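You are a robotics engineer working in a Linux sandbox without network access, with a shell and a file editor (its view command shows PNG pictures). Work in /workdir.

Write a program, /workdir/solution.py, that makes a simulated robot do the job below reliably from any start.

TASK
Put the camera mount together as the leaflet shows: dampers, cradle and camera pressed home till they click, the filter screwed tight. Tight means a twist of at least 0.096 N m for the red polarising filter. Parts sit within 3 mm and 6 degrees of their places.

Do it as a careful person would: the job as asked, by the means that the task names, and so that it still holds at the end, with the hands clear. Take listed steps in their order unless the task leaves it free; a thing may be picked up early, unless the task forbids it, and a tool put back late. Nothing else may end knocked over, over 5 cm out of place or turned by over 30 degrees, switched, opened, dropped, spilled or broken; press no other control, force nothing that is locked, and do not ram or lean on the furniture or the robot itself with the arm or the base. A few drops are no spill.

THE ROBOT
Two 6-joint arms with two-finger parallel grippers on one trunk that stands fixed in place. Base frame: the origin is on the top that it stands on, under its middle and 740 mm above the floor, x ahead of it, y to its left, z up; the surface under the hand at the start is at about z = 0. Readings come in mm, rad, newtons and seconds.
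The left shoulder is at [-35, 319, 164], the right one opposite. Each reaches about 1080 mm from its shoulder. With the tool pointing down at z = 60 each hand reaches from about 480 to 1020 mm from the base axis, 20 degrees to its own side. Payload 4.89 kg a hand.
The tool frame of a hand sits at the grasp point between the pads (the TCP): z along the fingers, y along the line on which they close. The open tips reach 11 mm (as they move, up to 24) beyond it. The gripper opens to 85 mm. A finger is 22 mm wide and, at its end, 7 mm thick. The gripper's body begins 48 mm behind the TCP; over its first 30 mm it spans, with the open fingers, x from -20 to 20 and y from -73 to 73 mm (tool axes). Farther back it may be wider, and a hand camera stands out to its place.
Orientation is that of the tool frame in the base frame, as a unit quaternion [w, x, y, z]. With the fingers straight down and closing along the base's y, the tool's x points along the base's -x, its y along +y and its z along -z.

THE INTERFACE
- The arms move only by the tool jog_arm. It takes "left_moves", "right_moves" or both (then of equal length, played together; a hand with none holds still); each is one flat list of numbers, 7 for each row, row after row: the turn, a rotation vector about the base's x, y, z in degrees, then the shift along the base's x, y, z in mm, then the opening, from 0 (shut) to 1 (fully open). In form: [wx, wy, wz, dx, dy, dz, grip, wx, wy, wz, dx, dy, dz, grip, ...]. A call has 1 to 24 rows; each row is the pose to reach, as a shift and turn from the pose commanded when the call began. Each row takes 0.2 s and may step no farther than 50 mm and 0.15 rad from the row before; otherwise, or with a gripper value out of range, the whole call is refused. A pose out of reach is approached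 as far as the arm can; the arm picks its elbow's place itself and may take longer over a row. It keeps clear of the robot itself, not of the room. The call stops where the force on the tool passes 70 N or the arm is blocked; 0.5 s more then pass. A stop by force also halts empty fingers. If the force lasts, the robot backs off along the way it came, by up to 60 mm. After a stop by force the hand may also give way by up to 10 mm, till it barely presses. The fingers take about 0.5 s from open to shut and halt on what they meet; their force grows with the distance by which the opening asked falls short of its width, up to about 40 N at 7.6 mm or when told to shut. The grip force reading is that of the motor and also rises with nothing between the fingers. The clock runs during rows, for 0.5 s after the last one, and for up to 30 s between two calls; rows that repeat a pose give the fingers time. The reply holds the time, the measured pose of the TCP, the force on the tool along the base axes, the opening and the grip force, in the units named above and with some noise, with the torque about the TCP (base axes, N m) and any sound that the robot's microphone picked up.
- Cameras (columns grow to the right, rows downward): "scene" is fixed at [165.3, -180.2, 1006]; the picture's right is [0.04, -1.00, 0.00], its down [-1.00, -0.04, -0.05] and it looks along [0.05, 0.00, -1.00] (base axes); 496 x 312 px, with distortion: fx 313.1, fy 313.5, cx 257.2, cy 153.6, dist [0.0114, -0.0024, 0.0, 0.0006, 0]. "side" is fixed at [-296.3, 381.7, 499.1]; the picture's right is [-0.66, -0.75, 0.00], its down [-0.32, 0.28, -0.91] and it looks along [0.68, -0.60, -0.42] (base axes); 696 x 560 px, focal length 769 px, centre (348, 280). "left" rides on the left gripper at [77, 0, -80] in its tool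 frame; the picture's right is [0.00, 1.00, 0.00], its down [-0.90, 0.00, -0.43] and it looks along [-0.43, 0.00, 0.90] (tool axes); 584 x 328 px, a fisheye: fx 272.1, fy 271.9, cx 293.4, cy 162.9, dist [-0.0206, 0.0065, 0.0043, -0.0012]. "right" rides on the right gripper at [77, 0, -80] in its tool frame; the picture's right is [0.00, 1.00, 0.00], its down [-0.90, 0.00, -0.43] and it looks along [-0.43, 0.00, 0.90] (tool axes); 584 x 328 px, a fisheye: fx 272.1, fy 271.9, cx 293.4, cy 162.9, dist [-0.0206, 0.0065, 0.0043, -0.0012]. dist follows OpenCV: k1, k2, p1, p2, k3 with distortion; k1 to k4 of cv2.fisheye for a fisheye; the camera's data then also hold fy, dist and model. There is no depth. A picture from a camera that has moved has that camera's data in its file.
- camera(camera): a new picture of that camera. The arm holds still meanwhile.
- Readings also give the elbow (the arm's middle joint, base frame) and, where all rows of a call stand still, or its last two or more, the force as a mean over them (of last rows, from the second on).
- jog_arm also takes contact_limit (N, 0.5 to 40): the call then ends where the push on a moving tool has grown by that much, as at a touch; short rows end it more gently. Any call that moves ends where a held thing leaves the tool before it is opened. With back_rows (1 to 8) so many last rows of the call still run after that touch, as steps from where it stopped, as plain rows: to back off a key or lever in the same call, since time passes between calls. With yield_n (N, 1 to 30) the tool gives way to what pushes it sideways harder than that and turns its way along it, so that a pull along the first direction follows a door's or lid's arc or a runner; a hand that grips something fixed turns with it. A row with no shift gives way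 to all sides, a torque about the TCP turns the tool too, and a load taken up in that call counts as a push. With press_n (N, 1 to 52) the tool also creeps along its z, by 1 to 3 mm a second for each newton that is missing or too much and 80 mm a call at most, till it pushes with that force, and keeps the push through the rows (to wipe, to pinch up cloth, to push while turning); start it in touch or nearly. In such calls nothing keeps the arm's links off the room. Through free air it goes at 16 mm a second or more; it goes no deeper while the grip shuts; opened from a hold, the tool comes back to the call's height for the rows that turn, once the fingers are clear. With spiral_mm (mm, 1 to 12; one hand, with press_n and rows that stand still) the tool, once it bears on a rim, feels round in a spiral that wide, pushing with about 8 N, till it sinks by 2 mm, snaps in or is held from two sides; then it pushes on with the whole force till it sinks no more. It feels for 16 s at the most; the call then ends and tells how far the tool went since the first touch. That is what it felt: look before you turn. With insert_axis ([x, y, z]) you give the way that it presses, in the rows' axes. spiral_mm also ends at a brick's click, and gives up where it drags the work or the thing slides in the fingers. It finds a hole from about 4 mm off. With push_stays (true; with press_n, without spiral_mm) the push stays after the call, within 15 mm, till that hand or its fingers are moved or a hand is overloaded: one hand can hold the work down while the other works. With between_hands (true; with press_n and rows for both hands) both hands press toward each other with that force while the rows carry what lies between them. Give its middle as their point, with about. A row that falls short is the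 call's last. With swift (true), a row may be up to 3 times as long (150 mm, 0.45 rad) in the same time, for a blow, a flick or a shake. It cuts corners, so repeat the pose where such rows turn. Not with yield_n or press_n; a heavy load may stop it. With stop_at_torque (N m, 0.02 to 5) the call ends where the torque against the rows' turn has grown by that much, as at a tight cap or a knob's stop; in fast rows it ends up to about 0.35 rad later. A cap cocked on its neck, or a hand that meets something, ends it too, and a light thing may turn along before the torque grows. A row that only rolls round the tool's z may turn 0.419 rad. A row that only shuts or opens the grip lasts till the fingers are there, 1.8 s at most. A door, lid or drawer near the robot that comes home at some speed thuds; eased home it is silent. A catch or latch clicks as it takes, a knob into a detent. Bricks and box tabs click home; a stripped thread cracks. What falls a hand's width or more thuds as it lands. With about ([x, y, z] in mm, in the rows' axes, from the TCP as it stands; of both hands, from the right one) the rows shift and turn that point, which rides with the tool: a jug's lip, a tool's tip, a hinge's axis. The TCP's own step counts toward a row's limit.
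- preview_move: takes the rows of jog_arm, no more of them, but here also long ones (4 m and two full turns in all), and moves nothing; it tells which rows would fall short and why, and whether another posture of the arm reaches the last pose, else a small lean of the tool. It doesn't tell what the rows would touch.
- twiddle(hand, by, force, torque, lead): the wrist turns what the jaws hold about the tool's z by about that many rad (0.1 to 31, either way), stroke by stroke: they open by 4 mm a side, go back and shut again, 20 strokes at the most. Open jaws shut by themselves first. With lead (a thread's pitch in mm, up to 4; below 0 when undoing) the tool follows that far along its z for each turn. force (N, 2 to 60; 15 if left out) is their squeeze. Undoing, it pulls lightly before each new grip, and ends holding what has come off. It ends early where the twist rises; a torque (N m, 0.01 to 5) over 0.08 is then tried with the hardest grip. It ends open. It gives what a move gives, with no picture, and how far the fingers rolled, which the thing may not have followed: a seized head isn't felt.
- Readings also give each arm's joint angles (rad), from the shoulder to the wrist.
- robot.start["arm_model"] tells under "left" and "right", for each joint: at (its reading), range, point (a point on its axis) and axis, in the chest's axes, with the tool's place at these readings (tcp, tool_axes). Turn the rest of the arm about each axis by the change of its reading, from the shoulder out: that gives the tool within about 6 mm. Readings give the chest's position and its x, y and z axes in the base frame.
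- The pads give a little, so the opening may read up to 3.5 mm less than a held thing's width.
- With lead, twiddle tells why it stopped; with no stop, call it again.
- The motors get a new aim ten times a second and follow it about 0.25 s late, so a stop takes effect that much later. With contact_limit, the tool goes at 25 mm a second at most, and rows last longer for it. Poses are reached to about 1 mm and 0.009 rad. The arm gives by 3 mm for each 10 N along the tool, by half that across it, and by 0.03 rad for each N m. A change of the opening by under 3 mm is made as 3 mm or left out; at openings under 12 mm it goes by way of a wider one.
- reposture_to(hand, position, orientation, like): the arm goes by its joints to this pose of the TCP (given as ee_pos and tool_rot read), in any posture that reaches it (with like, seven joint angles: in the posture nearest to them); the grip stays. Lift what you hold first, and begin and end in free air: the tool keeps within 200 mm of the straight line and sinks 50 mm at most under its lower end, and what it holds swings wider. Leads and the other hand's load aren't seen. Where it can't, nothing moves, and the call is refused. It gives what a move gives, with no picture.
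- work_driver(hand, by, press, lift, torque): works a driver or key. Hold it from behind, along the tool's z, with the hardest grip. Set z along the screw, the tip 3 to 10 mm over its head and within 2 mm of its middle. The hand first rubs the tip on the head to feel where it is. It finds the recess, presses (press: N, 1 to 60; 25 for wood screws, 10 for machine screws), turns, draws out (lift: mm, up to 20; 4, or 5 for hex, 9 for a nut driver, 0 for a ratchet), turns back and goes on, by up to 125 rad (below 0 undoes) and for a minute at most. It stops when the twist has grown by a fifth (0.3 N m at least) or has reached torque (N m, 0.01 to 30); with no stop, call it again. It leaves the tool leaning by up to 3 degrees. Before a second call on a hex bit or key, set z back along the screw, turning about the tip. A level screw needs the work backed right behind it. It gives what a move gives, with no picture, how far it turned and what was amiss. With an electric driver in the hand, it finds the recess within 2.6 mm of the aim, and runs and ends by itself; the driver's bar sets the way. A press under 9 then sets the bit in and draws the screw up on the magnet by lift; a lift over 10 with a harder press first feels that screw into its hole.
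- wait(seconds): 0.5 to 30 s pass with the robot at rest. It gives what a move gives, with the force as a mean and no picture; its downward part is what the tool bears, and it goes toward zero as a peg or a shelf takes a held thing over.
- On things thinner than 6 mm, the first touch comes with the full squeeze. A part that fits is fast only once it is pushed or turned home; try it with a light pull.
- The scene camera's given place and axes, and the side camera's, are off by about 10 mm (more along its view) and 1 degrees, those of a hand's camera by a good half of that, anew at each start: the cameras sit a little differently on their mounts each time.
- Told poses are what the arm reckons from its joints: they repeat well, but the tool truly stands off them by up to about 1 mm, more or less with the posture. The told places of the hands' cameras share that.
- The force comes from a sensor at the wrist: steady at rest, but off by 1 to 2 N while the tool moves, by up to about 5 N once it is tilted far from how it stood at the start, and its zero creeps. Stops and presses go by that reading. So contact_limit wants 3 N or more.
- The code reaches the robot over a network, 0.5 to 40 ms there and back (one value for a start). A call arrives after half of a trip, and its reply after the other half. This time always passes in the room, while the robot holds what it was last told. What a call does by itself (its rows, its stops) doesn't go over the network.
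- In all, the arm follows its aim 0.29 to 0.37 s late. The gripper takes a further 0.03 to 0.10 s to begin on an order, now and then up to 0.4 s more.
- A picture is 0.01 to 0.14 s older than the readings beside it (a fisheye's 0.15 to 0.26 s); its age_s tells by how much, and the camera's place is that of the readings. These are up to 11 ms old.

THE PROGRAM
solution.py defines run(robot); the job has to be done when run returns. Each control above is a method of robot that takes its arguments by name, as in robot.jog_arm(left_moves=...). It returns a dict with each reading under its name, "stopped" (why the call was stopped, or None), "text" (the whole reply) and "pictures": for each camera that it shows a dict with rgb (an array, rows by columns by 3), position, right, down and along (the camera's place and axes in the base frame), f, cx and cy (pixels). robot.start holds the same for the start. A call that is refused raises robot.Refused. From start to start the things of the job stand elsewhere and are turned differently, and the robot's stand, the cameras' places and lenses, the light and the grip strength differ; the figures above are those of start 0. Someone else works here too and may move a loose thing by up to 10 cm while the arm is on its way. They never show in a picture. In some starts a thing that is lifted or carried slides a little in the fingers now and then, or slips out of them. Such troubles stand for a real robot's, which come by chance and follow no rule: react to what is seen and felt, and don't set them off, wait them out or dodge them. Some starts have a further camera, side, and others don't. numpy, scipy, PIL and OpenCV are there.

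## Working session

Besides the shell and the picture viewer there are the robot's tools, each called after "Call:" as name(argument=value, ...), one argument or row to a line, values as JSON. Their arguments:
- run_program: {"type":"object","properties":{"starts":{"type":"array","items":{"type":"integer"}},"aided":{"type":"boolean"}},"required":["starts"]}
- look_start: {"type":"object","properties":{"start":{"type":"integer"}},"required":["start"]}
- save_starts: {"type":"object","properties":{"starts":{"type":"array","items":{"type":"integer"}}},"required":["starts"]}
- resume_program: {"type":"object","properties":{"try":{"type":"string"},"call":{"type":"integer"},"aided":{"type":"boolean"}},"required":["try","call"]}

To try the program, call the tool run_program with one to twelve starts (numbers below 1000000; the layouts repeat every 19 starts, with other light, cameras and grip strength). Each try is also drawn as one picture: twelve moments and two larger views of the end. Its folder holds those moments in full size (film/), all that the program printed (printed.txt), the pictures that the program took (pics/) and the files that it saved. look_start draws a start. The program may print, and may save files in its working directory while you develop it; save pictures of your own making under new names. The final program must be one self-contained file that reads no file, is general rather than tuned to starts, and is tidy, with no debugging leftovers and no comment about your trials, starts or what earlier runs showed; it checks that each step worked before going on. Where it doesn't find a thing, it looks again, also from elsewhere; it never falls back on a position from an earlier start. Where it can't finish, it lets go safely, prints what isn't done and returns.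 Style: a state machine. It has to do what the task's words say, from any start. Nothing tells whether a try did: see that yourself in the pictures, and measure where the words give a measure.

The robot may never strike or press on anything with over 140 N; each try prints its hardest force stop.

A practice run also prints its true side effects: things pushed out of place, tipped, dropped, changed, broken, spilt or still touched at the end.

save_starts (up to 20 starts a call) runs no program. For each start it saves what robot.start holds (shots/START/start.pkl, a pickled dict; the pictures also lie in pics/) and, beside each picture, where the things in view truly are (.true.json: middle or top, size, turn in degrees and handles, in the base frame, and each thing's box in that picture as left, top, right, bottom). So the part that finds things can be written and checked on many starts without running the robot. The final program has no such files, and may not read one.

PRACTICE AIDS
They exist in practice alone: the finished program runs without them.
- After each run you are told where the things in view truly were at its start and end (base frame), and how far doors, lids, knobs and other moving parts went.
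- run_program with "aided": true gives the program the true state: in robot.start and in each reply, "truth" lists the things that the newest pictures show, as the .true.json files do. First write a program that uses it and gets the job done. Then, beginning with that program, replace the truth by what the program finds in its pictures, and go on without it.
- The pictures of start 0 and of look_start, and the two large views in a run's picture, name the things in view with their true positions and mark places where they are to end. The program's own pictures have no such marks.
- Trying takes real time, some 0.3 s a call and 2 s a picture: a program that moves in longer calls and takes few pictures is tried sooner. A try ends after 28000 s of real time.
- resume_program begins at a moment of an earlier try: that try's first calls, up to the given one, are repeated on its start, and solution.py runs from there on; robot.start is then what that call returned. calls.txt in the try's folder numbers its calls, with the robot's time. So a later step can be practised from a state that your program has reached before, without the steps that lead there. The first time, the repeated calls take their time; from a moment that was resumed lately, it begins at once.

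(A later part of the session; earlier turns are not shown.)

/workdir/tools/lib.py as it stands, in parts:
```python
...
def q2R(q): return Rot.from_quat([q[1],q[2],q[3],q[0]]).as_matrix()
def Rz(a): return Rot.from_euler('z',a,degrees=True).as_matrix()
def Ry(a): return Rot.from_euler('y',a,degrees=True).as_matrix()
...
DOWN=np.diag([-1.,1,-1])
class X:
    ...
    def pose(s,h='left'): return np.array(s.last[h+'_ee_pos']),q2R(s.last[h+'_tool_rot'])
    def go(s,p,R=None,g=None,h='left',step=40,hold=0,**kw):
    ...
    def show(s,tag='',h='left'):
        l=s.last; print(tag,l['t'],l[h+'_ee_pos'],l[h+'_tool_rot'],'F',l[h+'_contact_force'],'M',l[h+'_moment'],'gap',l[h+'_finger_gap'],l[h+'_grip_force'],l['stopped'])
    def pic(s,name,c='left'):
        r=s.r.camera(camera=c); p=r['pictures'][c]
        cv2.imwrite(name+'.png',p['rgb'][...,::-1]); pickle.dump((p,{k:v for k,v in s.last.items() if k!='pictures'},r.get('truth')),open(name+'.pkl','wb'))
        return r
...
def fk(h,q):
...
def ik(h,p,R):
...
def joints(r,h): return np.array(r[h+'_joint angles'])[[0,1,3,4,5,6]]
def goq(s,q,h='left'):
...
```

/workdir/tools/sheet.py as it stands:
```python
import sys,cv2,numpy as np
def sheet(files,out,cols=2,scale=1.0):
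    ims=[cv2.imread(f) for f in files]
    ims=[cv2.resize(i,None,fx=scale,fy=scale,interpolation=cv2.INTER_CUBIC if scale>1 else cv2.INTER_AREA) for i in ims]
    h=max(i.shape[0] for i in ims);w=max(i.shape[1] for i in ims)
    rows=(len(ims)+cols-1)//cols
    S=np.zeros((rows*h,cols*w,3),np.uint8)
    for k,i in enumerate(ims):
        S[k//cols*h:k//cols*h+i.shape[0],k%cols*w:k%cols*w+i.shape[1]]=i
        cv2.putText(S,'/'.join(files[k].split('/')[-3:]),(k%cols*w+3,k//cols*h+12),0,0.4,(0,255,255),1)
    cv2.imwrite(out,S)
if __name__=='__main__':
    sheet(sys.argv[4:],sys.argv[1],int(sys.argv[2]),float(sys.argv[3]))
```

Call:
run_program(
  starts=[10],
  aided=true,
)

```text
start 10: the program crashed; ended at 55 s after 36 calls; force stops 0; side effects: pressed on binder with the arm or base; picture: runs/003_start10/film.png
truly, at the start (base frame, mm): mount plate middle [361.0, -113.0, 8.0], turned 126.0 degrees; blue rubber damper middle [363.0, 25.0, 8.0], turned -86.0 degrees; blue rubber damper middle [156.0, 8.0, 8.0], turned 129.0 degrees; blue rubber damper middle [487.0, -306.0, 8.0], turned -176.0 degrees; blue rubber damper middle [419.0, 21.0, 8.0], turned 22.0 degrees; orange camera cradle middle [374.0, -366.0, 7.0], turned -114.0 degrees; white survey camera middle [174.0, -64.0, 23.0], turned 84.0 degrees; red polarising filter middle [194.0, -237.0, 6.0], turned 64.0 degrees; camera mount leaflet middle [633.0, -161.0, 133.0], turned -90.0 degrees; thruster leaflet middle [632.0, 350.0, 133.0], turned -90.0 degrees; scrap tray middle [368.0, 150.0, 12.0], turned 0.0 degrees; yellow spinner cone middle [338.0, 350.0, 116.0], turned -90.0 degrees; knurled propeller nut middle [338.0, 350.0, 96.0], turned -90.0 degrees; blue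 clamp washer middle [338.0, 350.0, 85.0], turned -90.0 degrees; new propeller middle [338.0, 350.0, 76.0], turned -90.0 degrees
truly, at the end (base frame, mm): mount plate middle [361.0, -113.0, 8.0], turned 126.0 degrees; blue rubber damper middle [363.0, 25.0, 8.0], turned -86.0 degrees; blue rubber damper middle [156.0, 8.0, 8.0], turned 129.0 degrees; blue rubber damper middle [487.0, -306.0, 8.0], turned -176.0 degrees; blue rubber damper middle [419.0, 21.0, 8.0], turned 22.0 degrees; orange camera cradle middle [374.0, -366.0, 7.0], turned -114.0 degrees; white survey camera middle [174.0, -64.0, 23.0], turned 84.0 degrees; red polarising filter middle [194.0, -237.0, 6.0], turned 64.0 degrees; scrap tray middle [368.0, 150.0, 12.0], turned 0.0 degrees; camera mount leaflet middle [633.0, -161.0, 133.0], turned -90.0 degrees
row 2 (right hand): the arm was blocked (forearm on something outside); the commanded pose is now the measured one
r 25.6 [252.3, -122.5, 343.5] [0.081, -0.295, 0.952, 0.016] F [0.9, -0.6, 0.0] M [0.05, 0.17, -0.01] gap 85.1 0.1 stopped in row 2 (right hand): the arm was blocked (forearm on something outside); the commanded pose is now the measured one
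STOP stopped in row 17 (right hand): the arm was blocked (hand on the other arm); the commanded pose is now the measured one
v 29.9 [381.0, -103.8, 364.7] [-0.002, 0.004, 1.0, 0.001] F [-0.3, 0.3, 0.2] M [-0.04, -0.08, 0.02] gap 85.1 0.2 stopped in row 17 (right hand): the arm was blocked (hand on the other arm); the commanded pose is now the measured one
STOP stopped in row 4 (right hand): the arm was blocked (hand on the other arm); the commanded pose is now the measured one
v 31.2 [382.0, -106.4, 362.6] [-0.005, -0.026, 1.0, -0.008] F [0.2, 1.0, 0.0] M [-0.14, 0.0, -0.02] gap 85.1 0.0 stopped in row 4 (right hand): the arm was blocked (hand on the other arm); the commanded pose is now the measured one
STOP stopped in row 4 (right hand): the arm was blocked (hand on the other arm); the commanded pose is now the measured one
v 33.0 [381.3, -119.5, 358.3] [-0.006, 0.022, 0.999, -0.023] F [0.1, 0.2, 0.5] M [-0.03, 0.01, -0.01] gap 85.1 0.0 stopped in row 4 (right hand): the arm was blocked (hand on the other arm); the commanded pose is now the measured one
v 48.8 [300.2, -100.4, 200.0] [0.0, 0.924, 0.001, -0.384] F [1.2, -0.8, 0.9] M [0.06, -0.01, -0.05] gap 85.1 0.0 None
v 51.6 [299.1, -100.7, 200.4] [-0.149, 0.857, -0.346, -0.351] F [0.0, -1.2, 0.3] M [0.11, -0.02, -0.07] gap 85.1 0.0 None
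Traceback (most recent call last):
  File "solution.py", line 77, in run
    x.goq(ik('left',p,Rz(yaw)@Ry(t)@DOWN)); x.show('v'); x.pic(f'room{i}')
    ~~~~~^^^^^^^^^^^^^^^^^^^^^^^^^^^^^^^^^
  File "solution.py", line 59, in goq
    s.last=s.r.jog_arm(**{h+'_moves':[float(x) for x in rows]}); k+=24
           ~~~~~~~~~~~^^^^^^^^^^^^^^^^^^^^^^^^^^^^^^^^^^^^^^^^^
Refused: row 1 steps farther than a row can; nothing moved
```

```bash
cd /workdir; d=runs/003_start10; head -18 $d/printed.txt | cut -c1-250; python3 tools/sheet.py v/a.png 3 1 $d/r0.png $d/r1.png $d/r2.png $d/r3.png $d/room[0-4].png;  python3 tools/sheet.py v/b.png 2 1 $d/sc.png $d/side.png
```

```text
 1.1 [640.5, 91.9, 277.8] [-0.001, 0.0, 1.0, 0.0] F [0.0, -0.2, 0.1] M [0.02, 0.01, -0.01] gap 85.1 0.0 None
[564.3  92.4 357.9] [ 0.4283 -0.     -0.9036] [5.e-04 1.e+00 3.e-04]
 2.1 [640.5, 91.9, 277.8] [-0.001, 0.0, 1.0, 0.0] F [0.1, -0.2, 0.1] M [0.03, 0.03, -0.01] gap 85.1 0.1 None
[564.3  92.4 357.9] [ 0.4284 -0.     -0.9036] [6.e-04 1.e+00 3.e-04]
 3.2 [640.5, 91.9, 277.8] [-0.001, 0.0, 1.0, 0.0] F [0.2, 0.1, -0.1] M [-0.02, 0.03, 0.0] gap 85.1 0.0 None
[564.3  92.4 357.9] [ 0.4284 -0.     -0.9036] [5.e-04 1.e+00 3.e-04]
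 4.2 [640.5, 91.9, 277.8] [-0.001, 0.0, 1.0, 0.0] F [0.3, 0.2, 0.2] M [-0.02, 0.05, -0.01] gap 85.1 0.1 None
[564.3  92.4 358. ] [ 0.4284 -0.     -0.9036] [6.e-04 1.e+00 3.e-04]
r 13.1 [359.3, -315.5, 322.6] [0.001, 0.0, 1.0, 0.0] F [0.5, -0.5, 0.3] M [0.1, 0.11, -0.03] gap 85.1 0.1 None
STOP stopped in row 14 (right hand): the arm was blocked (forearm on something outside); the commanded pose is now the measured one
STOP stopped in row 5 (right hand): the arm was blocked (forearm on something outside); the commanded pose is now the measured one
STOP stopped in row 23 (right hand): the arm was blocked (forearm on something outside); the commanded pose is now the measured one
r 24.7 [252.2, -122.5, 343.2] [0.081, -0.296, 0.952, 0.017] F [0.6, -0.3, 0.0] M [0.01, 0.14, -0.02] gap 85.1 0.0 stopped in row 23 (right hand): the arm was blocked (forearm on something outside); the commanded pose is now the measured one
STOP stopped in row 2 (right hand): the arm was blocked (forearm on something outside); the commanded pose is now the measured one
r 25.6 [252.3, -122.5, 343.5] [0.081, -0.295, 0.952, 0.016] F [0.9, -0.6, 0.0] M [0.05, 0.17, -0.01] gap 85.1 0.1 stopped in row 2 (right hand): the arm was blocked (forearm on something outside); the commanded pose is now the measured one
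STOP stopped in row 17 (right hand): the arm was blocked (hand on the other arm); the commanded pose is now the measured one
v 29.9 [381.0, -103.8, 364.7] [-0.002, 0.004, 1.0, 0.001] F [-0.3, 0.3, 0.2] M [-0.04, -0.08, 0.02] gap 85.1 0.2 stopped in row 17 (right hand): the arm was blocked (hand on the other arm); the commanded pose is now the measured one
STOP stopped in row 4 (right hand): the arm was blocked (hand on the other arm); the commanded pose is now the measured one
```

View /workdir/v/a.png

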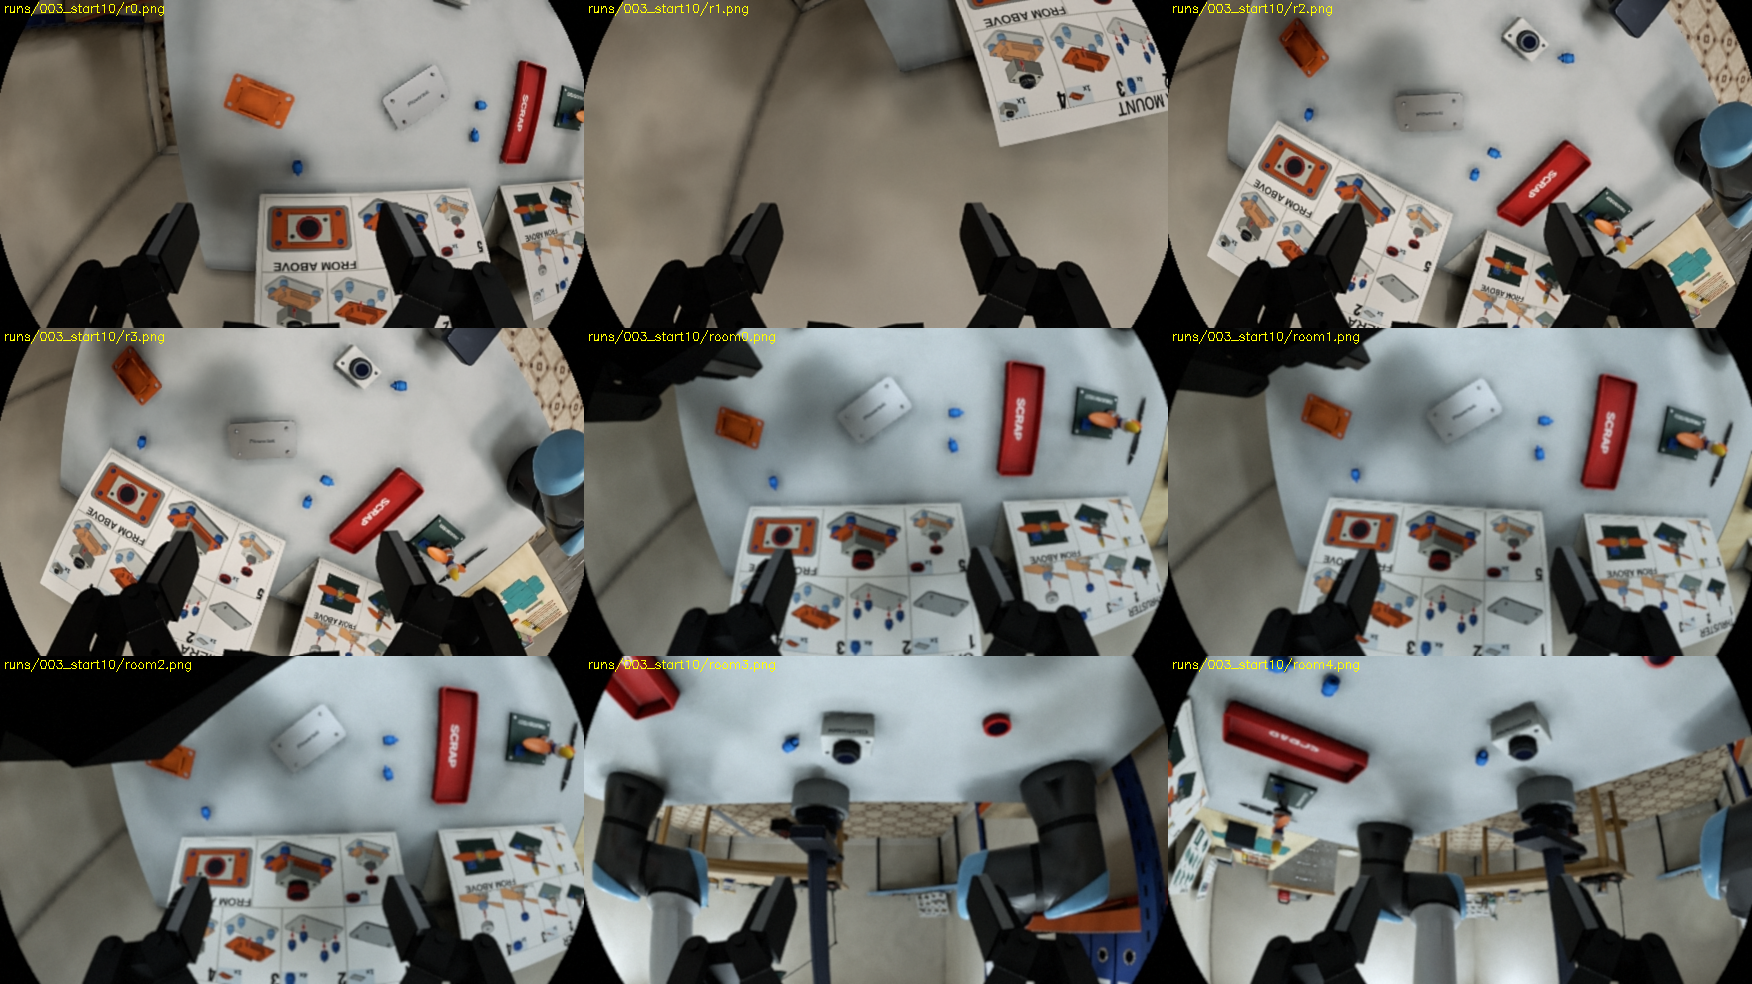

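View /workdir/v/b.png

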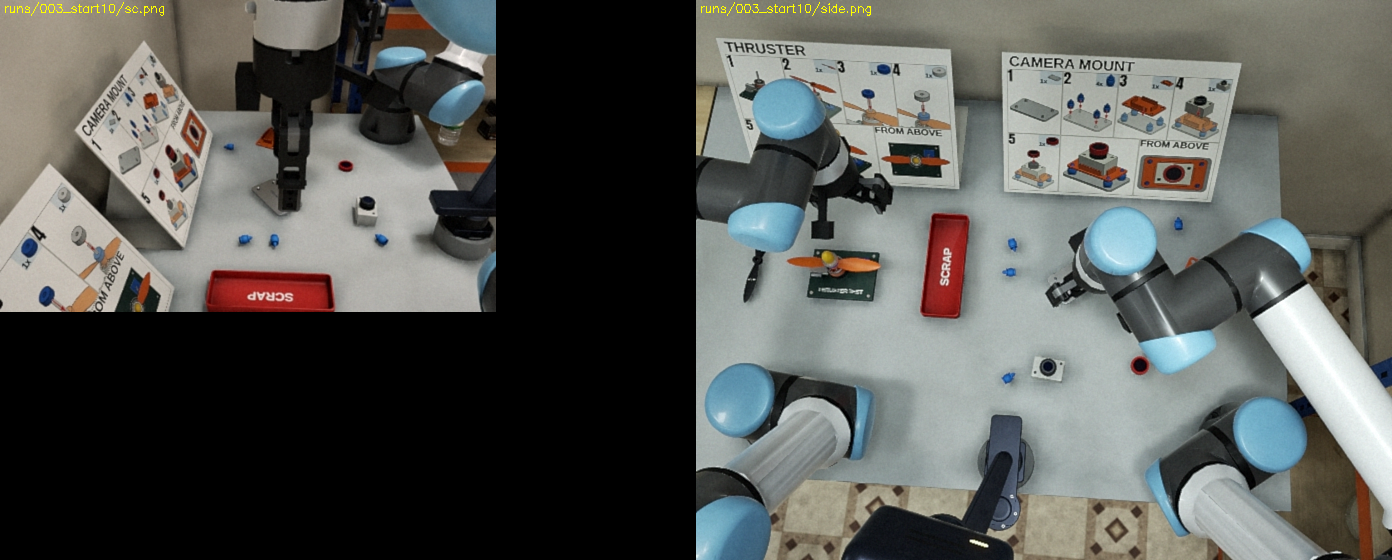

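```bash
cd /workdir; cat tools/lib.py > solution.py; cat >> solution.py <<'E'
def run(robot):
    x=X(robot)
    x.go([600,92,340],DOWN); x.go([350,250,340],DOWN)
    x.goq([-0.1,0,0.45,0.0,1.571,0],'right'); x.show('r','right')
    for i,(p,yaw,t) in enumerate([((400,100,450),180,-75),((400,-100,500),170,-100)]):
        x.goq(ik('left',(p[0],p[1],400),Rz(175)@DOWN)); x.go(p,Rz(yaw)@Ry(t)@DOWN); x.show('v'); x.pic(f'head{i}')
    x.go([400,-100,400],Rz(175)@DOWN)
    x.goq([1.57,0,0.45,0.0,1.571,0],'right'); x.show('r','right'); x.pic('r3','right')
    x.pic('sc','scene'); x.pic('side','side')
    for i,(p,yaw,t) in enumerate([((220,0,120),180,-40),((170,130,120),200,-30),((170,-150,130),140,-30),((180,0,200),180,-10),((300,-300,200),200,-60)]):
        x.go(p,Rz(yaw)@Ry(t)@DOWN); x.show('v'); x.pic(f'post{i}')
    x.goq(ik('left',[361,-113,200],DOWN))
    x.go([361,-113,120],DOWN)
    x.go([406,-113,45],DOWN); x.pic('plate0')
    x.go([361,-113,45],DOWN); x.pic('plate1')
    x.go([361,-113,45],Ry(20)@DOWN); x.pic('plate2')
    x.go([361,-113,45],Ry(-25)@DOWN); x.pic('plate3')
    x.go([361,-113,100],DOWN)
    x.go([300,-230,100],DOWN)
    for g in (1,0.7,0.45,0.2,0):
        x.go([300,-230,40],DOWN,g=g,hold=4); x.show(); x.pic(f'f{int(g*100)}')
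        x.go([300,-230,5],DOWN,contact_limit=4,step=4); x.show('touch'); print(x.last['text'][:200])
        x.last=robot.wait(seconds=0.5); x.show()
        x.go([300,-230,40],DOWN)
E
```

```text
(no output)
```

Call:
run_program(
  starts=[10],
  aided=true,
)

```text
start 10: the program ran to its end; ended at 112 s after 68 calls; force stops 0; side effects: none; picture: runs/004_start10/film.png
truly, at the start (base frame, mm): mount plate middle [361.0, -113.0, 8.0], turned 126.0 degrees; blue rubber damper middle [363.0, 25.0, 8.0], turned -86.0 degrees; blue rubber damper middle [156.0, 8.0, 8.0], turned 129.0 degrees; blue rubber damper middle [487.0, -306.0, 8.0], turned -176.0 degrees; blue rubber damper middle [419.0, 21.0, 8.0], turned 22.0 degrees; orange camera cradle middle [374.0, -366.0, 7.0], turned -114.0 degrees; white survey camera middle [174.0, -64.0, 23.0], turned 84.0 degrees; red polarising filter middle [194.0, -237.0, 6.0], turned 64.0 degrees; camera mount leaflet middle [633.0, -161.0, 133.0], turned -90.0 degrees; thruster leaflet middle [632.0, 350.0, 133.0], turned -90.0 degrees; scrap tray middle [368.0, 150.0, 12.0], turned 0.0 degrees; yellow spinner cone middle [338.0, 350.0, 116.0], turned -90.0 degrees; knurled propeller nut middle [338.0, 350.0, 96.0], turned -90.0 degrees; blue clamp washer middle [338.0, 350.0, 85.0], turned -90.0 degrees; new propeller middle [338.0, 350.0, 76.0], turned -90.0 degrees
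truly, at the end (base frame, mm): mount plate middle [361.0, -113.0, 8.0], turned 126.0 degrees; blue rubber damper middle [363.0, 25.0, 8.0], turned -86.0 degrees; blue rubber damper middle [156.0, 8.0, 8.0], turned 129.0 degrees; blue rubber damper middle [487.0, -306.0, 8.0], turned -176.0 degrees; blue rubber damper middle [419.0, 21.0, 8.0], turned 22.0 degrees; orange camera cradle middle [374.0, -366.0, 7.0], turned -114.0 degrees; white survey camera middle [174.0, -64.0, 23.0], turned 84.0 degrees; red polarising filter middle [194.0, -237.0, 6.0], turned 64.0 degrees; camera mount leaflet middle [633.0, -161.0, 133.0], turned -90.0 degrees; scrap tray middle [368.0, 150.0, 12.0], turned 0.0 degrees
ose now lies on the row's line, as far along as the tool got
t: 93.6
left_ee_pos: [300.0, -230.3, 18.4]
left_tool_rot: [0.0, -0.001, 1.0, 0.0]
left_contact_force: [-0.2, -0.2, 1.5]
left_moment: [0.01, -0.02, 0.03]
left_finger_gap: 59.2
left_grip_force: 0.4
left
 94.6 [300.0, -230.3, 18.5] [0.001, -0.001, 1.0, -0.001] F [0.1, 0.3, 0.9] M [-0.07, 0.0, 0.04] gap 59.2 0.6 None
 97.2 [299.8, -229.8, 40.2] [0.001, -0.001, 1.0, -0.001] F [-0.2, 0.5, -0.2] M [-0.07, -0.03, -0.03] gap 38.4 0.0 None
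touch 99.2 [299.9, -229.7, 22.1] [0.0, 0.002, 1.0, 0.002] F [0.0, 1.0, 1.4] M [-0.1, -0.02, 0.0] gap 38.4 0.1 stopped in row 7 (left hand): the force on the tool changed by as much as was asked; the commanded pose now lies on the row's line, as far along as the tool got
t: 99.2
left_ee_pos: [299.9, -229.7, 22.1]
left_tool_rot: [0.0, 0.002, 1.0, 0.002]
left_contact_force: [0.0, 1.0, 1.4]
left_moment: [-0.1, -0.02, 0.0]
left_finger_gap: 38.4
left_grip_force: 0.1
left_j
 100.3 [299.9, -229.8, 22.1] [0.0, 0.002, 1.0, 0.002] F [-0.4, 0.6, 0.9] M [-0.08, -0.08, 0.0] gap 38.4 0.0 None
 102.9 [300.0, -229.9, 39.8] [-0.005, -0.003, 1.0, -0.004] F [-0.2, 0.6, 0.0] M [-0.08, -0.04, -0.01] gap 17.3 0.1 None
touch 104.7 [299.8, -230.1, 23.5] [-0.001, -0.002, 1.0, 0.002] F [0.1, 0.7, 1.4] M [-0.06, -0.03, 0.01] gap 17.3 0.0 stopped in row 7 (left hand): the force on the tool changed by as much as was asked; the commanded pose now lies on the row's line, as far along as the tool got
t: 104.7
left_ee_pos: [299.8, -230.1, 23.5]
left_tool_rot: [-0.001, -0.002, 1.0, 0.002]
left_contact_force: [0.1, 0.7, 1.4]
left_moment: [-0.06, -0.03, 0.01]
left_finger_gap: 17.3
left_grip_force: 0.0
 105.8 [299.8, -230.1, 23.5] [0.0, -0.002, 1.0, 0.002] F [0.0, 0.7, 0.8] M [-0.05, -0.01, 0.02] gap 17.3 0.1 None
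 108.3 [300.4, -229.7, 39.6] [0.0, 0.002, 1.0, 0.001] F [-0.1, -0.2, -0.2] M [0.03, -0.04, 0.0] gap 0.0 28.3 None
touch 110.2 [300.3, -229.4, 23.1] [0.0, -0.001, 1.0, -0.001] F [0.0, 0.1, 1.4] M [-0.05, -0.04, 0.01] gap 0.0 28.4 stopped in row 7 (left hand): the force on the tool changed by as much as was asked; the commanded pose now lies on the row's line, as far along as the tool got
t: 110.2
left_ee_pos: [300.3, -229.4, 23.1]
left_tool_rot: [0.0, -0.001, 1.0, -0.001]
left_contact_force: [0.0, 0.1, 1.4]
left_moment: [-0.05, -0.04, 0.01]
left_finger_gap: 0.0
left_grip_force: 28.4
l
 111.3 [300.2, -229.4, 23.2] [0.0, -0.001, 1.0, -0.002] F [-0.2, 0.3, 0.7] M [-0.07, -0.05, 0.01] gap 0.0 29.2 None
```

```bash
cd /workdir; d=runs/004_start10; head -14 $d/printed.txt | cut -c1-200; python3 tools/sheet.py v/a.png 3 1 $d/head[01].png $d/post[0-4].png $d/sc.png $d/r3.png;  python3 - <<'E'
import cv2,numpy as np
d='runs/004_start10/'
ims=[cv2.resize(cv2.imread(d+f'{n}.png')[:,130:450],None,fx=1.5,fy=1.5,interpolation=cv2.INTER_CUBIC) for n in 'plate0 plate1 plate2 plate3 f70 f45 f20 f0'.split()]
cv2.imwrite('v/b.png',np.vstack([np.hstack(ims[:4]),np.hstack(ims[4:])]))
E
```

```text
r 12.1 [227.6, -301.8, 680.5] [-0.223, 0.049, 0.974, 0.012] F [0.3, -0.5, 0.4] M [0.08, 0.03, -0.07] gap 85.1 0.0 None
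v 28.5 [400.5, 100.3, 450.2] [-0.001, 0.794, 0.002, -0.607] F [1.3, -0.7, 1.0] M [-0.02, -0.13, -0.05] gap 85.1 0.1 None
v 37.4 [399.0, -98.4, 436.5] [-0.026, 0.945, -0.054, -0.323] F [0.7, -1.1, 0.9] M [0.08, -0.05, -0.08] gap 85.1 0.1 None
r 47.5 [-74.1, -264.8, 680.4] [0.16, 0.689, -0.689, 0.155] F [0.8, -0.2, 0.8] M [0.08, 0.08, 0.0] gap 85.1 0.0 None
v 50.1 [220.3, -0.5, 119.9] [0.0, 0.94, -0.001, -0.341] F [0.9, -1.0, 0.7] M [0.1, -0.01, -0.07] gap 85.1 0.0 None
v 51.6 [170.3, 129.8, 119.5] [0.045, 0.951, 0.169, -0.255] F [1.1, -0.4, 0.3] M [0.03, 0.06, -0.04] gap 85.1 0.1 None
v 54.0 [169.3, -150.1, 130.0] [-0.093, 0.907, -0.331, -0.243] F [-0.1, -0.9, 0.5] M [0.08, -0.04, -0.02] gap 85.1 0.0 None
v 55.9 [180.1, 0.1, 199.9] [0.006, 0.996, 0.0, -0.087] F [0.3, -0.3, 0.4] M [0.04, -0.01, -0.01] gap 85.1 0.1 None
v 58.5 [299.9, -300.1, 200.7] [0.082, 0.855, 0.148, -0.49] F [1.8, -0.2, 0.6] M [0.01, 0.01, -0.07] gap 85.1 0.0 None
 85.3 [300.1, -229.7, 40.0] [-0.003, -0.003, 1.0, -0.004] F [-0.2, 0.4, 0.1] M [-0.05, -0.04, 0.02] gap 85.1 0.1 None
touch 87.8 [300.1, -230.0, 10.2] [0.002, 0.002, 1.0, -0.001] F [-0.1, 0.0, 0.7] M [0.02, -0.02, 0.03] gap 85.1 0.1 stopped in row 9 (left hand): the force on the tool changed by as much as was asked; 
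t: 87.8
left_ee_pos: [300.1, -230.0, 10.2]
left_tool_rot: [0.002, 0.002, 1.0, -0.001]
```

View /workdir/v/a.png

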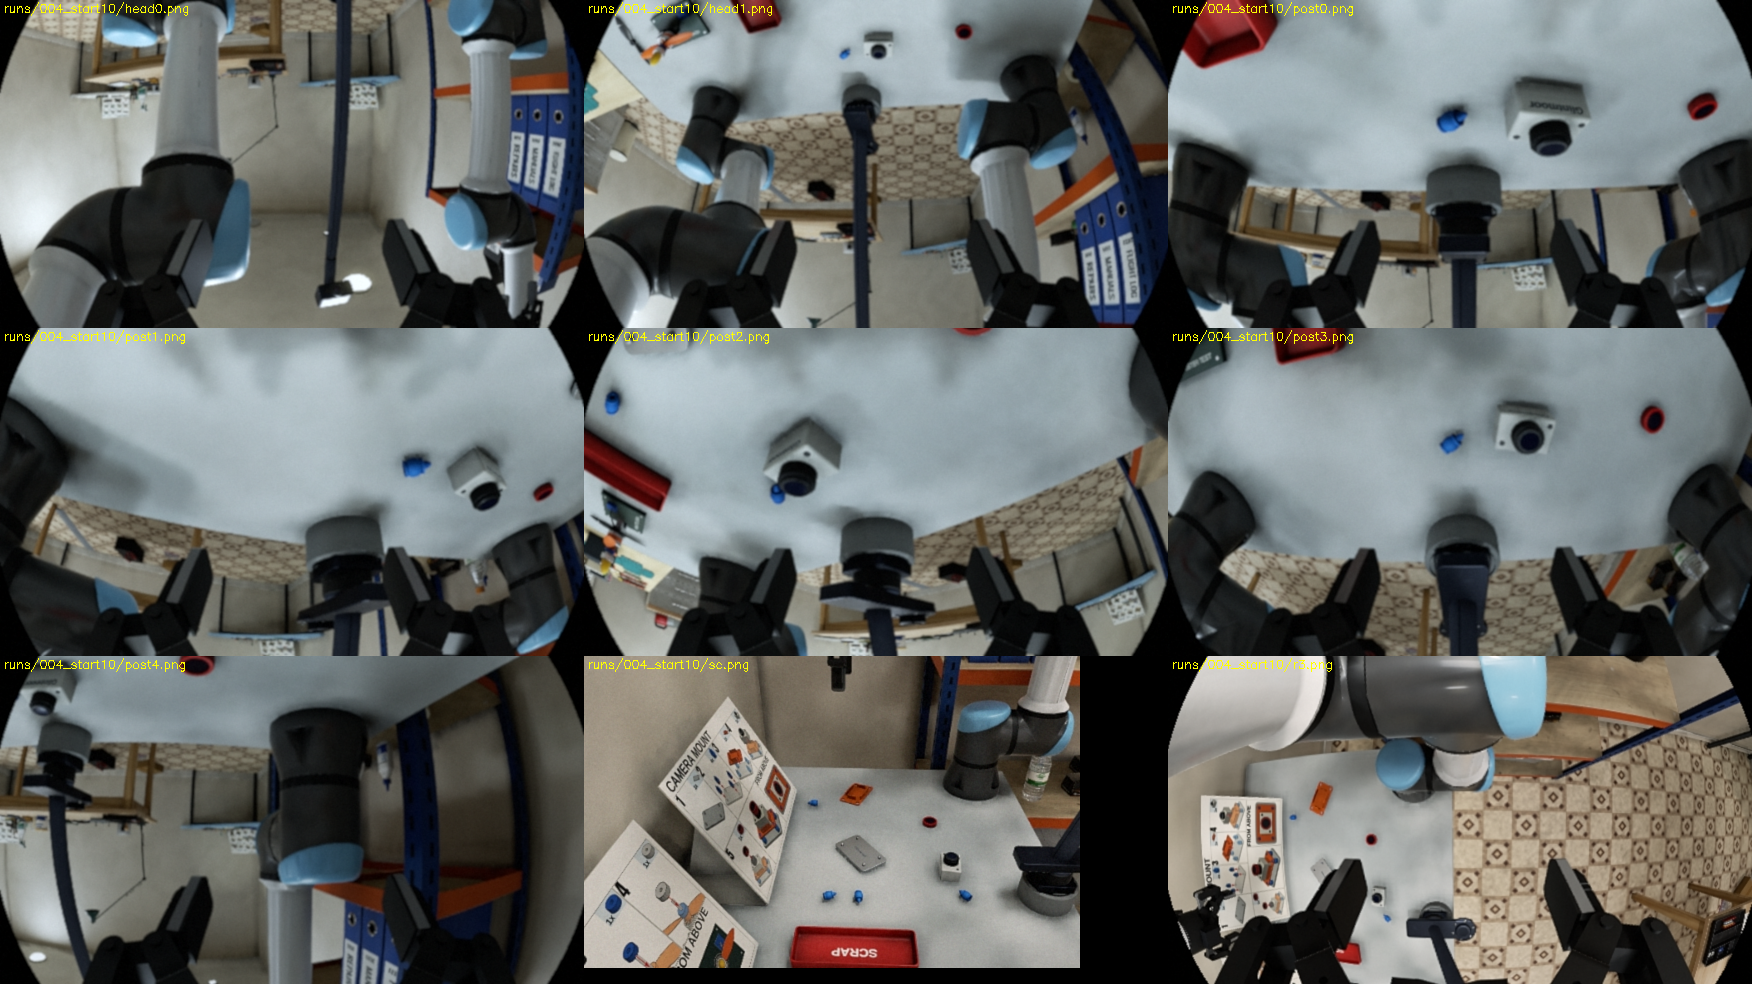

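View /workdir/v/b.png

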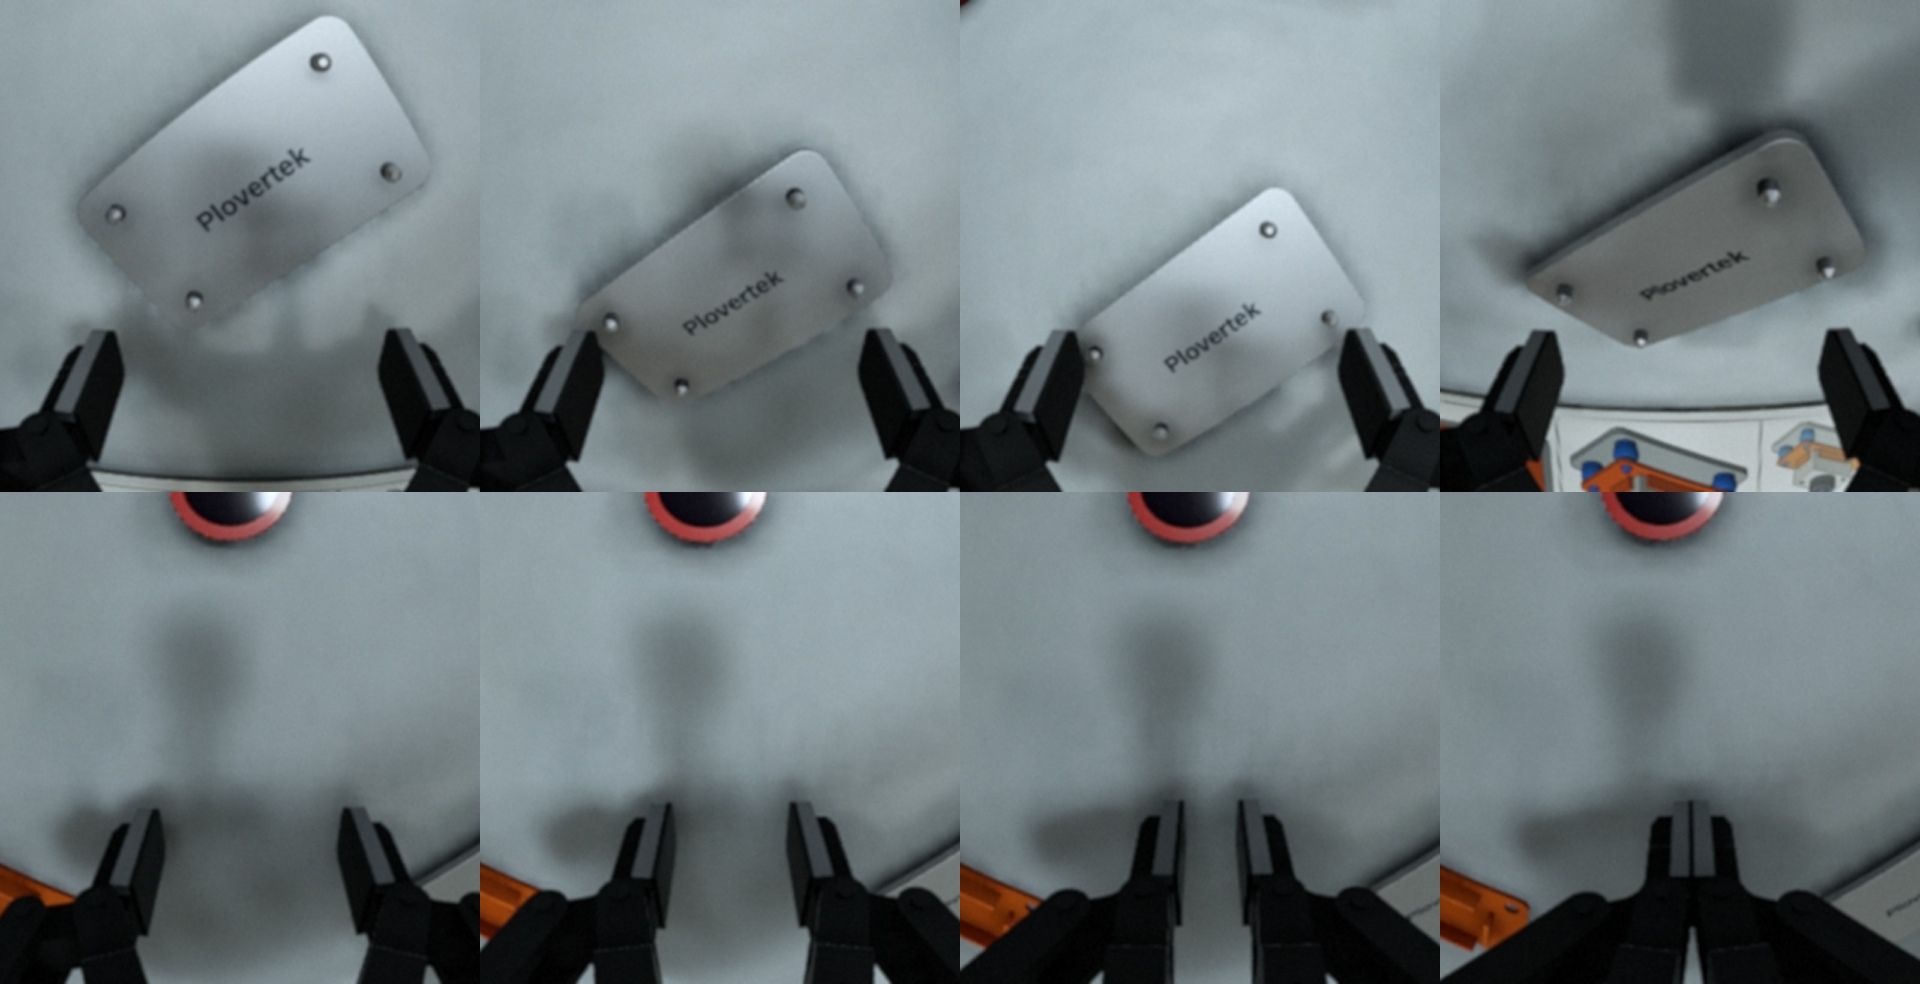

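```bash
cd /workdir; python3 - <<'E'
import sys,glob; sys.path.insert(0,'tools')
from lib import *
np.set_printoptions(precision=2,suppress=True,linewidth=200)
a=np.radians(25.4); 
for f in sorted(glob.glob('runs/004_start10/*.pkl'))+sorted(glob.glob('runs/002_start0/*.pkl'))[:8]:
    c,s,t=pickle.load(open(f,'rb'))
    if c.get('model')!='fisheye' or 'r3' in f: continue
    R=q2R(s['left_tool_rot']); Rc=np.c_[c['right'],c['down'],c['along']]; M=R.T@Rc
    p,Rk=fk('left',joints(s,'left'))
    M0=np.array([[0,-np.cos(a),-np.sin(a)],[1,0,0],[0,-np.sin(a),np.cos(a)]])
    R2=Rc@M0.T
    print(f[5:].ljust(26),R2.T@(c['position']-s['left_ee_pos']),Rot.from_matrix(R.T@R2).as_rotvec()*1000,'fk',R2.T@(c['position']-p),Rot.from_matrix(Rk.T@R2).as_rotvec()*1000,c['age_s'])
E
```

```text
004_start10/f0.pkl         [ 76.48   0.55 -79.92] [-0.87 -0.3  -0.33] fk [ 76.16   0.65 -79.95] [-0.01  0.54 -1.33] 0.207
004_start10/f100.pkl       [ 76.4    0.57 -80.22] [-2.7  -2.21 -0.48] fk [ 77.18   0.95 -79.24] [-2.52  0.59  0.5 ] 0.212
004_start10/f20.pkl        [ 76.46   0.45 -80.18] [-2.67 -1.8   1.  ] fk [ 76.01   0.29 -80.66] [-0.31 -1.01 -0.99] 0.202
004_start10/f45.pkl        [ 76.26   0.64 -80.23] [-0.68  0.27  0.1 ] fk [ 76.06   0.78 -79.56] [-1.99  0.52  0.1 ] 0.213
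004_start10/f70.pkl        [ 76.28   0.41 -79.94] [-0.53 -1.33 -1.11] fk [ 76.35   0.19 -80.89] [-0.52 -2.21 -0.1 ] 0.197
004_start10/head0.pkl      [ 76.72  -0.34 -80.56] [-0.96 -3.05  0.3 ] fk [ 76.32  -0.28 -80.51] [-0.25 -1.44  0.41] 0.209
004_start10/head1.pkl      [ 76.94  -0.6  -80.61] [ 0.25 -2.38 -0.61] fk [ 76.77  -0.51 -80.77] [-0.17 -1.64 -1.29] 0.213
004_start10/plate0.pkl     [ 76.43   0.54 -80.38] [-1.29 -0.42 -0.81] fk [ 76.91   0.3  -80.24] [-0.69 -0.38  1.19] 0.21
004_start10/plate1.pkl     [ 76.69   0.51 -79.81] [-1.02 -0.08  0.5 ] fk [ 75.93   0.32 -79.91] [ 0.1  -0.36 -1.51] 0.198
004_start10/plate2.pkl     [ 76.35   0.64 -80.23] [-2.99  1.36  0.55] fk [ 76.84   0.77 -79.61] [-2.32  1.39  0.4 ] 0.211
004_start10/plate3.pkl     [ 76.35   0.21 -79.71] [-1.38 -0.92  0.51] fk [ 75.58   0.25 -79.5 ] [-1.06 -0.94  1.08] 0.217
004_start10/post0.pkl      [ 76.98  -0.43 -80.49] [ 0.45 -1.91 -1.34] fk [ 76.79  -0.86 -80.23] [ 0.91 -2.9  -1.45] 0.204
004_start10/post1.pkl      [ 76.96  -0.33 -80.54] [ 1.69 -2.34  0.1 ] fk [ 76.91  -0.62 -80.21] [ 1.33 -2.5  -0.36] 0.207
004_start10/post2.pkl      [ 76.7   -0.54 -80.38] [-0.59 -1.51  0.67] fk [ 76.78  -0.53 -81.06] [-1.66 -1.4  -0.7 ] 0.191
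004_start10/post3.pkl      [ 77.42  -0.57 -80.27] [ 1.52 -3.5   0.33] fk [ 77.19  -0.13 -79.89] [ 0.72 -3.41 -0.77] 0.217
004_start10/post4.pkl      [ 77.06  -0.04 -80.6 ] [-0.16 -2.29  0.46] fk [ 77.27  -0.31 -80.34] [ 0.96 -2.83 -2.59] 0.202
002_start0/cam0.pkl        [ 76.5    0.33 -79.79] [-1.29  0.96  2.46] fk [ 76.23   0.53 -79.76] [-2.32 -0.02  0.46] 0.192
002_start0/cam1.pkl        [ 76.8   -0.18 -80.01] [-1.98 -0.75  0.94] fk [ 76.28   0.12 -80.09] [-1.86  0.43 -0.06] 0.197
002_start0/cradle0.pkl     [ 76.77   0.12 -80.14] [-2.52 -0.63  2.19] fk [ 76.88  -0.1  -79.82] [-2.38  0.06  2.19] 0.22
002_start0/cradle1.pkl     [ 76.79   0.1  -80.1 ] [-1.6   0.83  2.38] fk [ 76.47  -0.59 -80.65] [-1.13 -1.85  2.38] 0.215
002_start0/damper0.pkl     [ 76.46   0.1  -79.73] [-1.68 -1.21  2.6 ] fk [ 77.05  -0.52 -79.78] [-0.72  0.46  2.6 ] 0.219
002_start0/damper1.pkl     [ 76.5   -0.17 -79.59] [-2.79 -0.52  0.47] fk [ 76.61   0.39 -78.94] [-2.3   0.41  1.48] 0.19
002_start0/filter0.pkl     [ 76.59   0.08 -80.32] [-2.13 -0.91  1.26] fk [ 76.84  -0.02 -79.66] [-1.14  1.13  2.26] 0.201
002_start0/filter1.pkl     [ 76.47   0.05 -80.23] [-2.17 -0.39  1.98] fk [ 76.18  -0.17 -80.83] [-0.97 -1.05  0.97] 0.205
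```

```bash
cd /workdir; cat > tools/cam.py <<'E'
class View:
    def __init__(s,c,cal=np.zeros(6)):
        s.c=c; s.rgb=c['rgb']; Rc=np.c_[c['right'],c['down'],c['along']]
        u,_,vt=np.linalg.svd(Rc); s.R0=u@vt; s.p0=np.array(c['position'],float); s.set(cal)
        s.k=np.array(c['dist']); s.F=np.array([c['f'],c['fy']]); s.C=np.array([c['cx'],c['cy']])
    def set(s,cal):
        s.p=s.p0+s.R0@cal[:3]; s.R=s.R0@Rot.from_rotvec(cal[3:]).as_matrix(); return s
    def bend(s,t): t2=t*t; return t*(1+t2*(s.k[0]+t2*(s.k[1]+t2*(s.k[2]+t2*s.k[3]))))
    def pix(s,v):
        r=np.hypot(v[...,0],v[...,1])+1e-9
        return v[...,:2]*(s.bend(np.arctan2(r,v[...,2]))/r)[...,None]*s.F+s.C
    def project(s,P): return s.pix((np.asarray(P,float)-s.p)@s.R)
    def local(s,uv):
        d=(np.asarray(uv,float)-s.C)/s.F; r=np.hypot(d[...,0],d[...,1])+1e-9; t=r.copy()
        for _ in range(6): t=t+(r-s.bend(t))
        return np.concatenate([d*(np.sin(t)/r)[...,None],np.cos(t)[...,None]],-1)
    def ray(s,uv): return s.local(uv)@s.R.T
    def on(s,uv,z):
        d=s.ray(uv); return s.p+d*((z-s.p[2])/d[...,2])[...,None]
    def rect(s,c,yaw,z,w,h,res):
        xs=np.arange(-w/2,w/2+1e-6,res); ys=np.arange(-h/2,h/2+1e-6,res); X,Y=np.meshgrid(xs,-ys)
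        P=np.stack([X,Y,0*X],-1)@Rz(yaw).T+[c[0],c[1],z]; uv=s.project(P).astype(np.float32)
        return cv2.remap(s.rgb,uv[...,0],uv[...,1],cv2.INTER_CUBIC)
def load(f,cal=np.zeros(6)): return View(pickle.load(open(f,'rb'))[0],cal)
def tri(vs,uvs):
    A=np.zeros((3,3));b=np.zeros(3)
    for v,uv in zip(vs,uvs):
        d=v.ray(uv); M=np.eye(3)-np.outer(d,d); A+=M; b+=M@v.p
    return np.linalg.solve(A,b)
def matches(vs):
    sift=cv2.SIFT_create(contrastThreshold=0.02,enable_precise_upscale=True); fs=[]
    for v in vs:
        g=cv2.cvtColor(v.rgb,cv2.COLOR_RGB2GRAY); k,d=sift.detectAndCompute(g,None)
        uv=np.array([p.pt for p in k]); sz=np.array([p.size for p in k]); ok=(sz<9)&(np.linalg.norm(uv-v.C,axis=1)<265)&((uv[:,1]<195)|(abs(uv[:,0]-v.C[0])<60))
        fs.append((uv[ok],d[ok]))
    out=[]
    for i in range(len(vs)):
        for j in range(i):
            if min(len(fs[i][0]),len(fs[j][0]))<2: continue
            m=cv2.BFMatcher().knnMatch(fs[i][1],fs[j][1],k=2); m=[a for a,b in m if a.distance<0.75*b.distance]
            if m: out.append((i,j,fs[i][0][[a.queryIdx for a in m]],fs[j][0][[a.trainIdx for a in m]]))
    return out
def pairres(vs,ms):
    R=[];PP=[]
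    for i,j,a,b in ms:
        da,db=vs[i].ray(a),vs[j].ray(b); t=vs[j].p-vs[i].p; n=np.cross(da,db); nn=np.linalg.norm(n,axis=1)+1e-9
        sa=(np.cross(t,db)*n).sum(1)/nn**2; sb=(np.cross(t,da)*n).sum(1)/nn**2
        R.append(272*(n@t)/nn/np.hypot(sa,sb)); PP.append(np.c_[vs[i].p+da*sa[:,None],np.minimum(sa,sb),nn])
    return np.concatenate(R),np.concatenate(PP)
def calibrate(vs,ms):
    from scipy.optimize import least_squares
    cal=np.zeros(6)
    for gate,fs in ((15,3),(4,1),(2,0.5)):
        [v.set(cal) for v in vs]; r,P=pairres(vs,ms); ok=(abs(r)<gate)&(P[:,3]>60)&(P[:,3]<900)&(P[:,4]>0.08)
        def f(c):
            [v.set(c) for v in vs]; return np.r_[pairres(vs,ms)[0][ok],c[:3]/20,c[3:]/0.04]
        o=least_squares(f,cal,loss='soft_l1',f_scale=fs,x_scale=[1,1,1,.003,.003,.003]); cal=o.x
    r=f(cal); J=o.jac
    return cal,ok.sum(),1.48*np.median(abs(r)),np.sqrt(np.diag(np.linalg.inv(J.T@J)))*1.48*np.median(abs(r))
E
cat tools/explib.py tools/kin.py tools/cam.py > tools/lib.py; python3 - <<'E'
import sys,glob; sys.path.insert(0,'tools')
from lib import *
np.set_printoptions(precision=4,suppress=True,linewidth=200)
fs=sorted(glob.glob('runs/004_start10/p[lo]*.pkl')+glob.glob('runs/004_start10/head*.pkl')+glob.glob('runs/003_start10/room*.pkl'))
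vs=[load(f) for f in fs]; ms=matches(vs); print(calibrate(vs,ms))
fs=sorted(glob.glob('runs/002_start0/*.pkl'))
vs=[load(f) for f in fs]; ms=matches(vs); print(calibrate(vs,ms))
E
```

```text
(array([ -2.4484,   0.9206, -10.8839,   0.0002,  -0.0009,   0.0004]), np.int64(178), np.float64(0.7776807867907292), array([0.39  , 1.4112, 0.9289, 0.0029, 0.0018, 0.0016]))
(array([-14.5375,  11.655 ,  -5.5276,  -0.0147,  -0.0304,   0.0101]), np.int64(566), np.float64(0.9519844497960157), array([28.5281,  4.3286,  1.3512,  0.0035,  0.0038,  0.0009]))
```

```bash
cd /workdir; cat >> tools/kin.py <<'E'
_a=np.radians(25.4)
M0=np.array([[0,-np.cos(_a),-np.sin(_a)],[1,0,0],[0,-np.sin(_a),np.cos(_a)]]); C0=np.array([77.,0,-80])
def aim(cam,tgt,yaw):
    z=np.array(tgt,float)-cam; z/=np.linalg.norm(z); y=Rz(yaw)@[1,0,0]; y=y-z*(y@z); y/=np.linalg.norm(y)
    R=np.c_[np.cross(y,z),y,z]@M0.T
    return np.array(cam)-R@C0,R
def goto(s,p,R,h='left'):
    p0,R0=s.pose(h); q0=joints(s.last,h); q1=ik(h,p,R)
    s.goq(q1,h); s.go(p,R,h=h,hold=2)
X.goto=goto
E
cat tools/explib.py tools/kin.py tools/cam.py > tools/lib.py
cat tools/lib.py > solution.py; cat >> solution.py <<'E'
VIEWS=[((250,-170,430),(290,-170,0),0),((300,-20,400),(400,-200,0),-70),((330,-170,420),(300,-170,0),-160),((300,-280,400),(400,-150,0),70),((190,-170,240),(470,-170,30),0),((330,-100,250),(400,-200,0),-40)]
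def park(x):
    p,R=x.pose(); x.go([p[0],p[1],340],DOWN); x.go([380,200,340],DOWN)
    q=joints(x.last,'right')
    x.goq([max(q[0],-0.3),0,0.45,0.0,1.571,0],'right'); x.goq([1.57,0,0.45,0.0,1.571,0],'right')
def run(robot):
    x=X(robot); park(x)
    for i,(c,t,yaw) in enumerate(VIEWS):
        x.goto(*aim(c,t,yaw)); x.show('v'); r=x.pic(f'cal{i}')
        if i==0: truth=r['truth']
    json.dump(truth,open('truth.json','w'))
    seen=set()
    for t in truth:
        n=t['name'].split()[-1]; c=np.array(t['centre'])
        if n not in('damper','plate','cradle','camera','filter') or np.hypot(c[0]-60,c[1]-420)>850 or c[0]<150 or c[0]>420 or (c[0]<260 and c[1]<-280): continue
        if n in seen: continue
        seen.add(n); z=t['size'][2]+40 if n!='damper' else 55; z=max(z,75)
        x.goto([c[0],c[1],150],DOWN)
        x.go([c[0],c[1],z],DOWN,hold=2); x.pic(n+'0')
        x.go([c[0],c[1],z],Rz(-60)@DOWN,hold=2); x.pic(n+'1')
        x.go([c[0],c[1],150],DOWN)
E
python3 - <<'E'
exec(open('solution.py').read())
np.set_printoptions(precision=2,suppress=True,linewidth=200)
for c,t,y in VIEWS:
    p,R=aim(c,t,y); print(p,R[:,2],ik('left',p,R))
E
```

```text
[ 294.84 -170.    328.42] [-0.34  0.   -0.94] [0.88 0.41 1.1  1.28 1.3  0.84]
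[332.95 -92.11 322.26] [ 0.08  0.   -1.  ] [ 0.88  0.15  1.48  1.69  1.64 -0.35]
[ 289.48 -182.08  317.33] [ 0.34  0.15 -0.93] [ 1.14  0.36  1.26  1.63  1.95 -1.66]
[ 334.12 -216.93  315.23] [ 0.09 -0.11 -0.99] [0.97 0.38 1.24 1.76 1.58 2.19]
[ 295.38 -170.    205.02] [ 0.47  0.   -0.89] [1.14 0.33 1.69 2.23 2.01 1.09]
[ 382.15 -156.93  170.2 ] [-0.08 -0.09 -0.99] [0.81 0.42 1.52 1.95 1.45 0.11]
```

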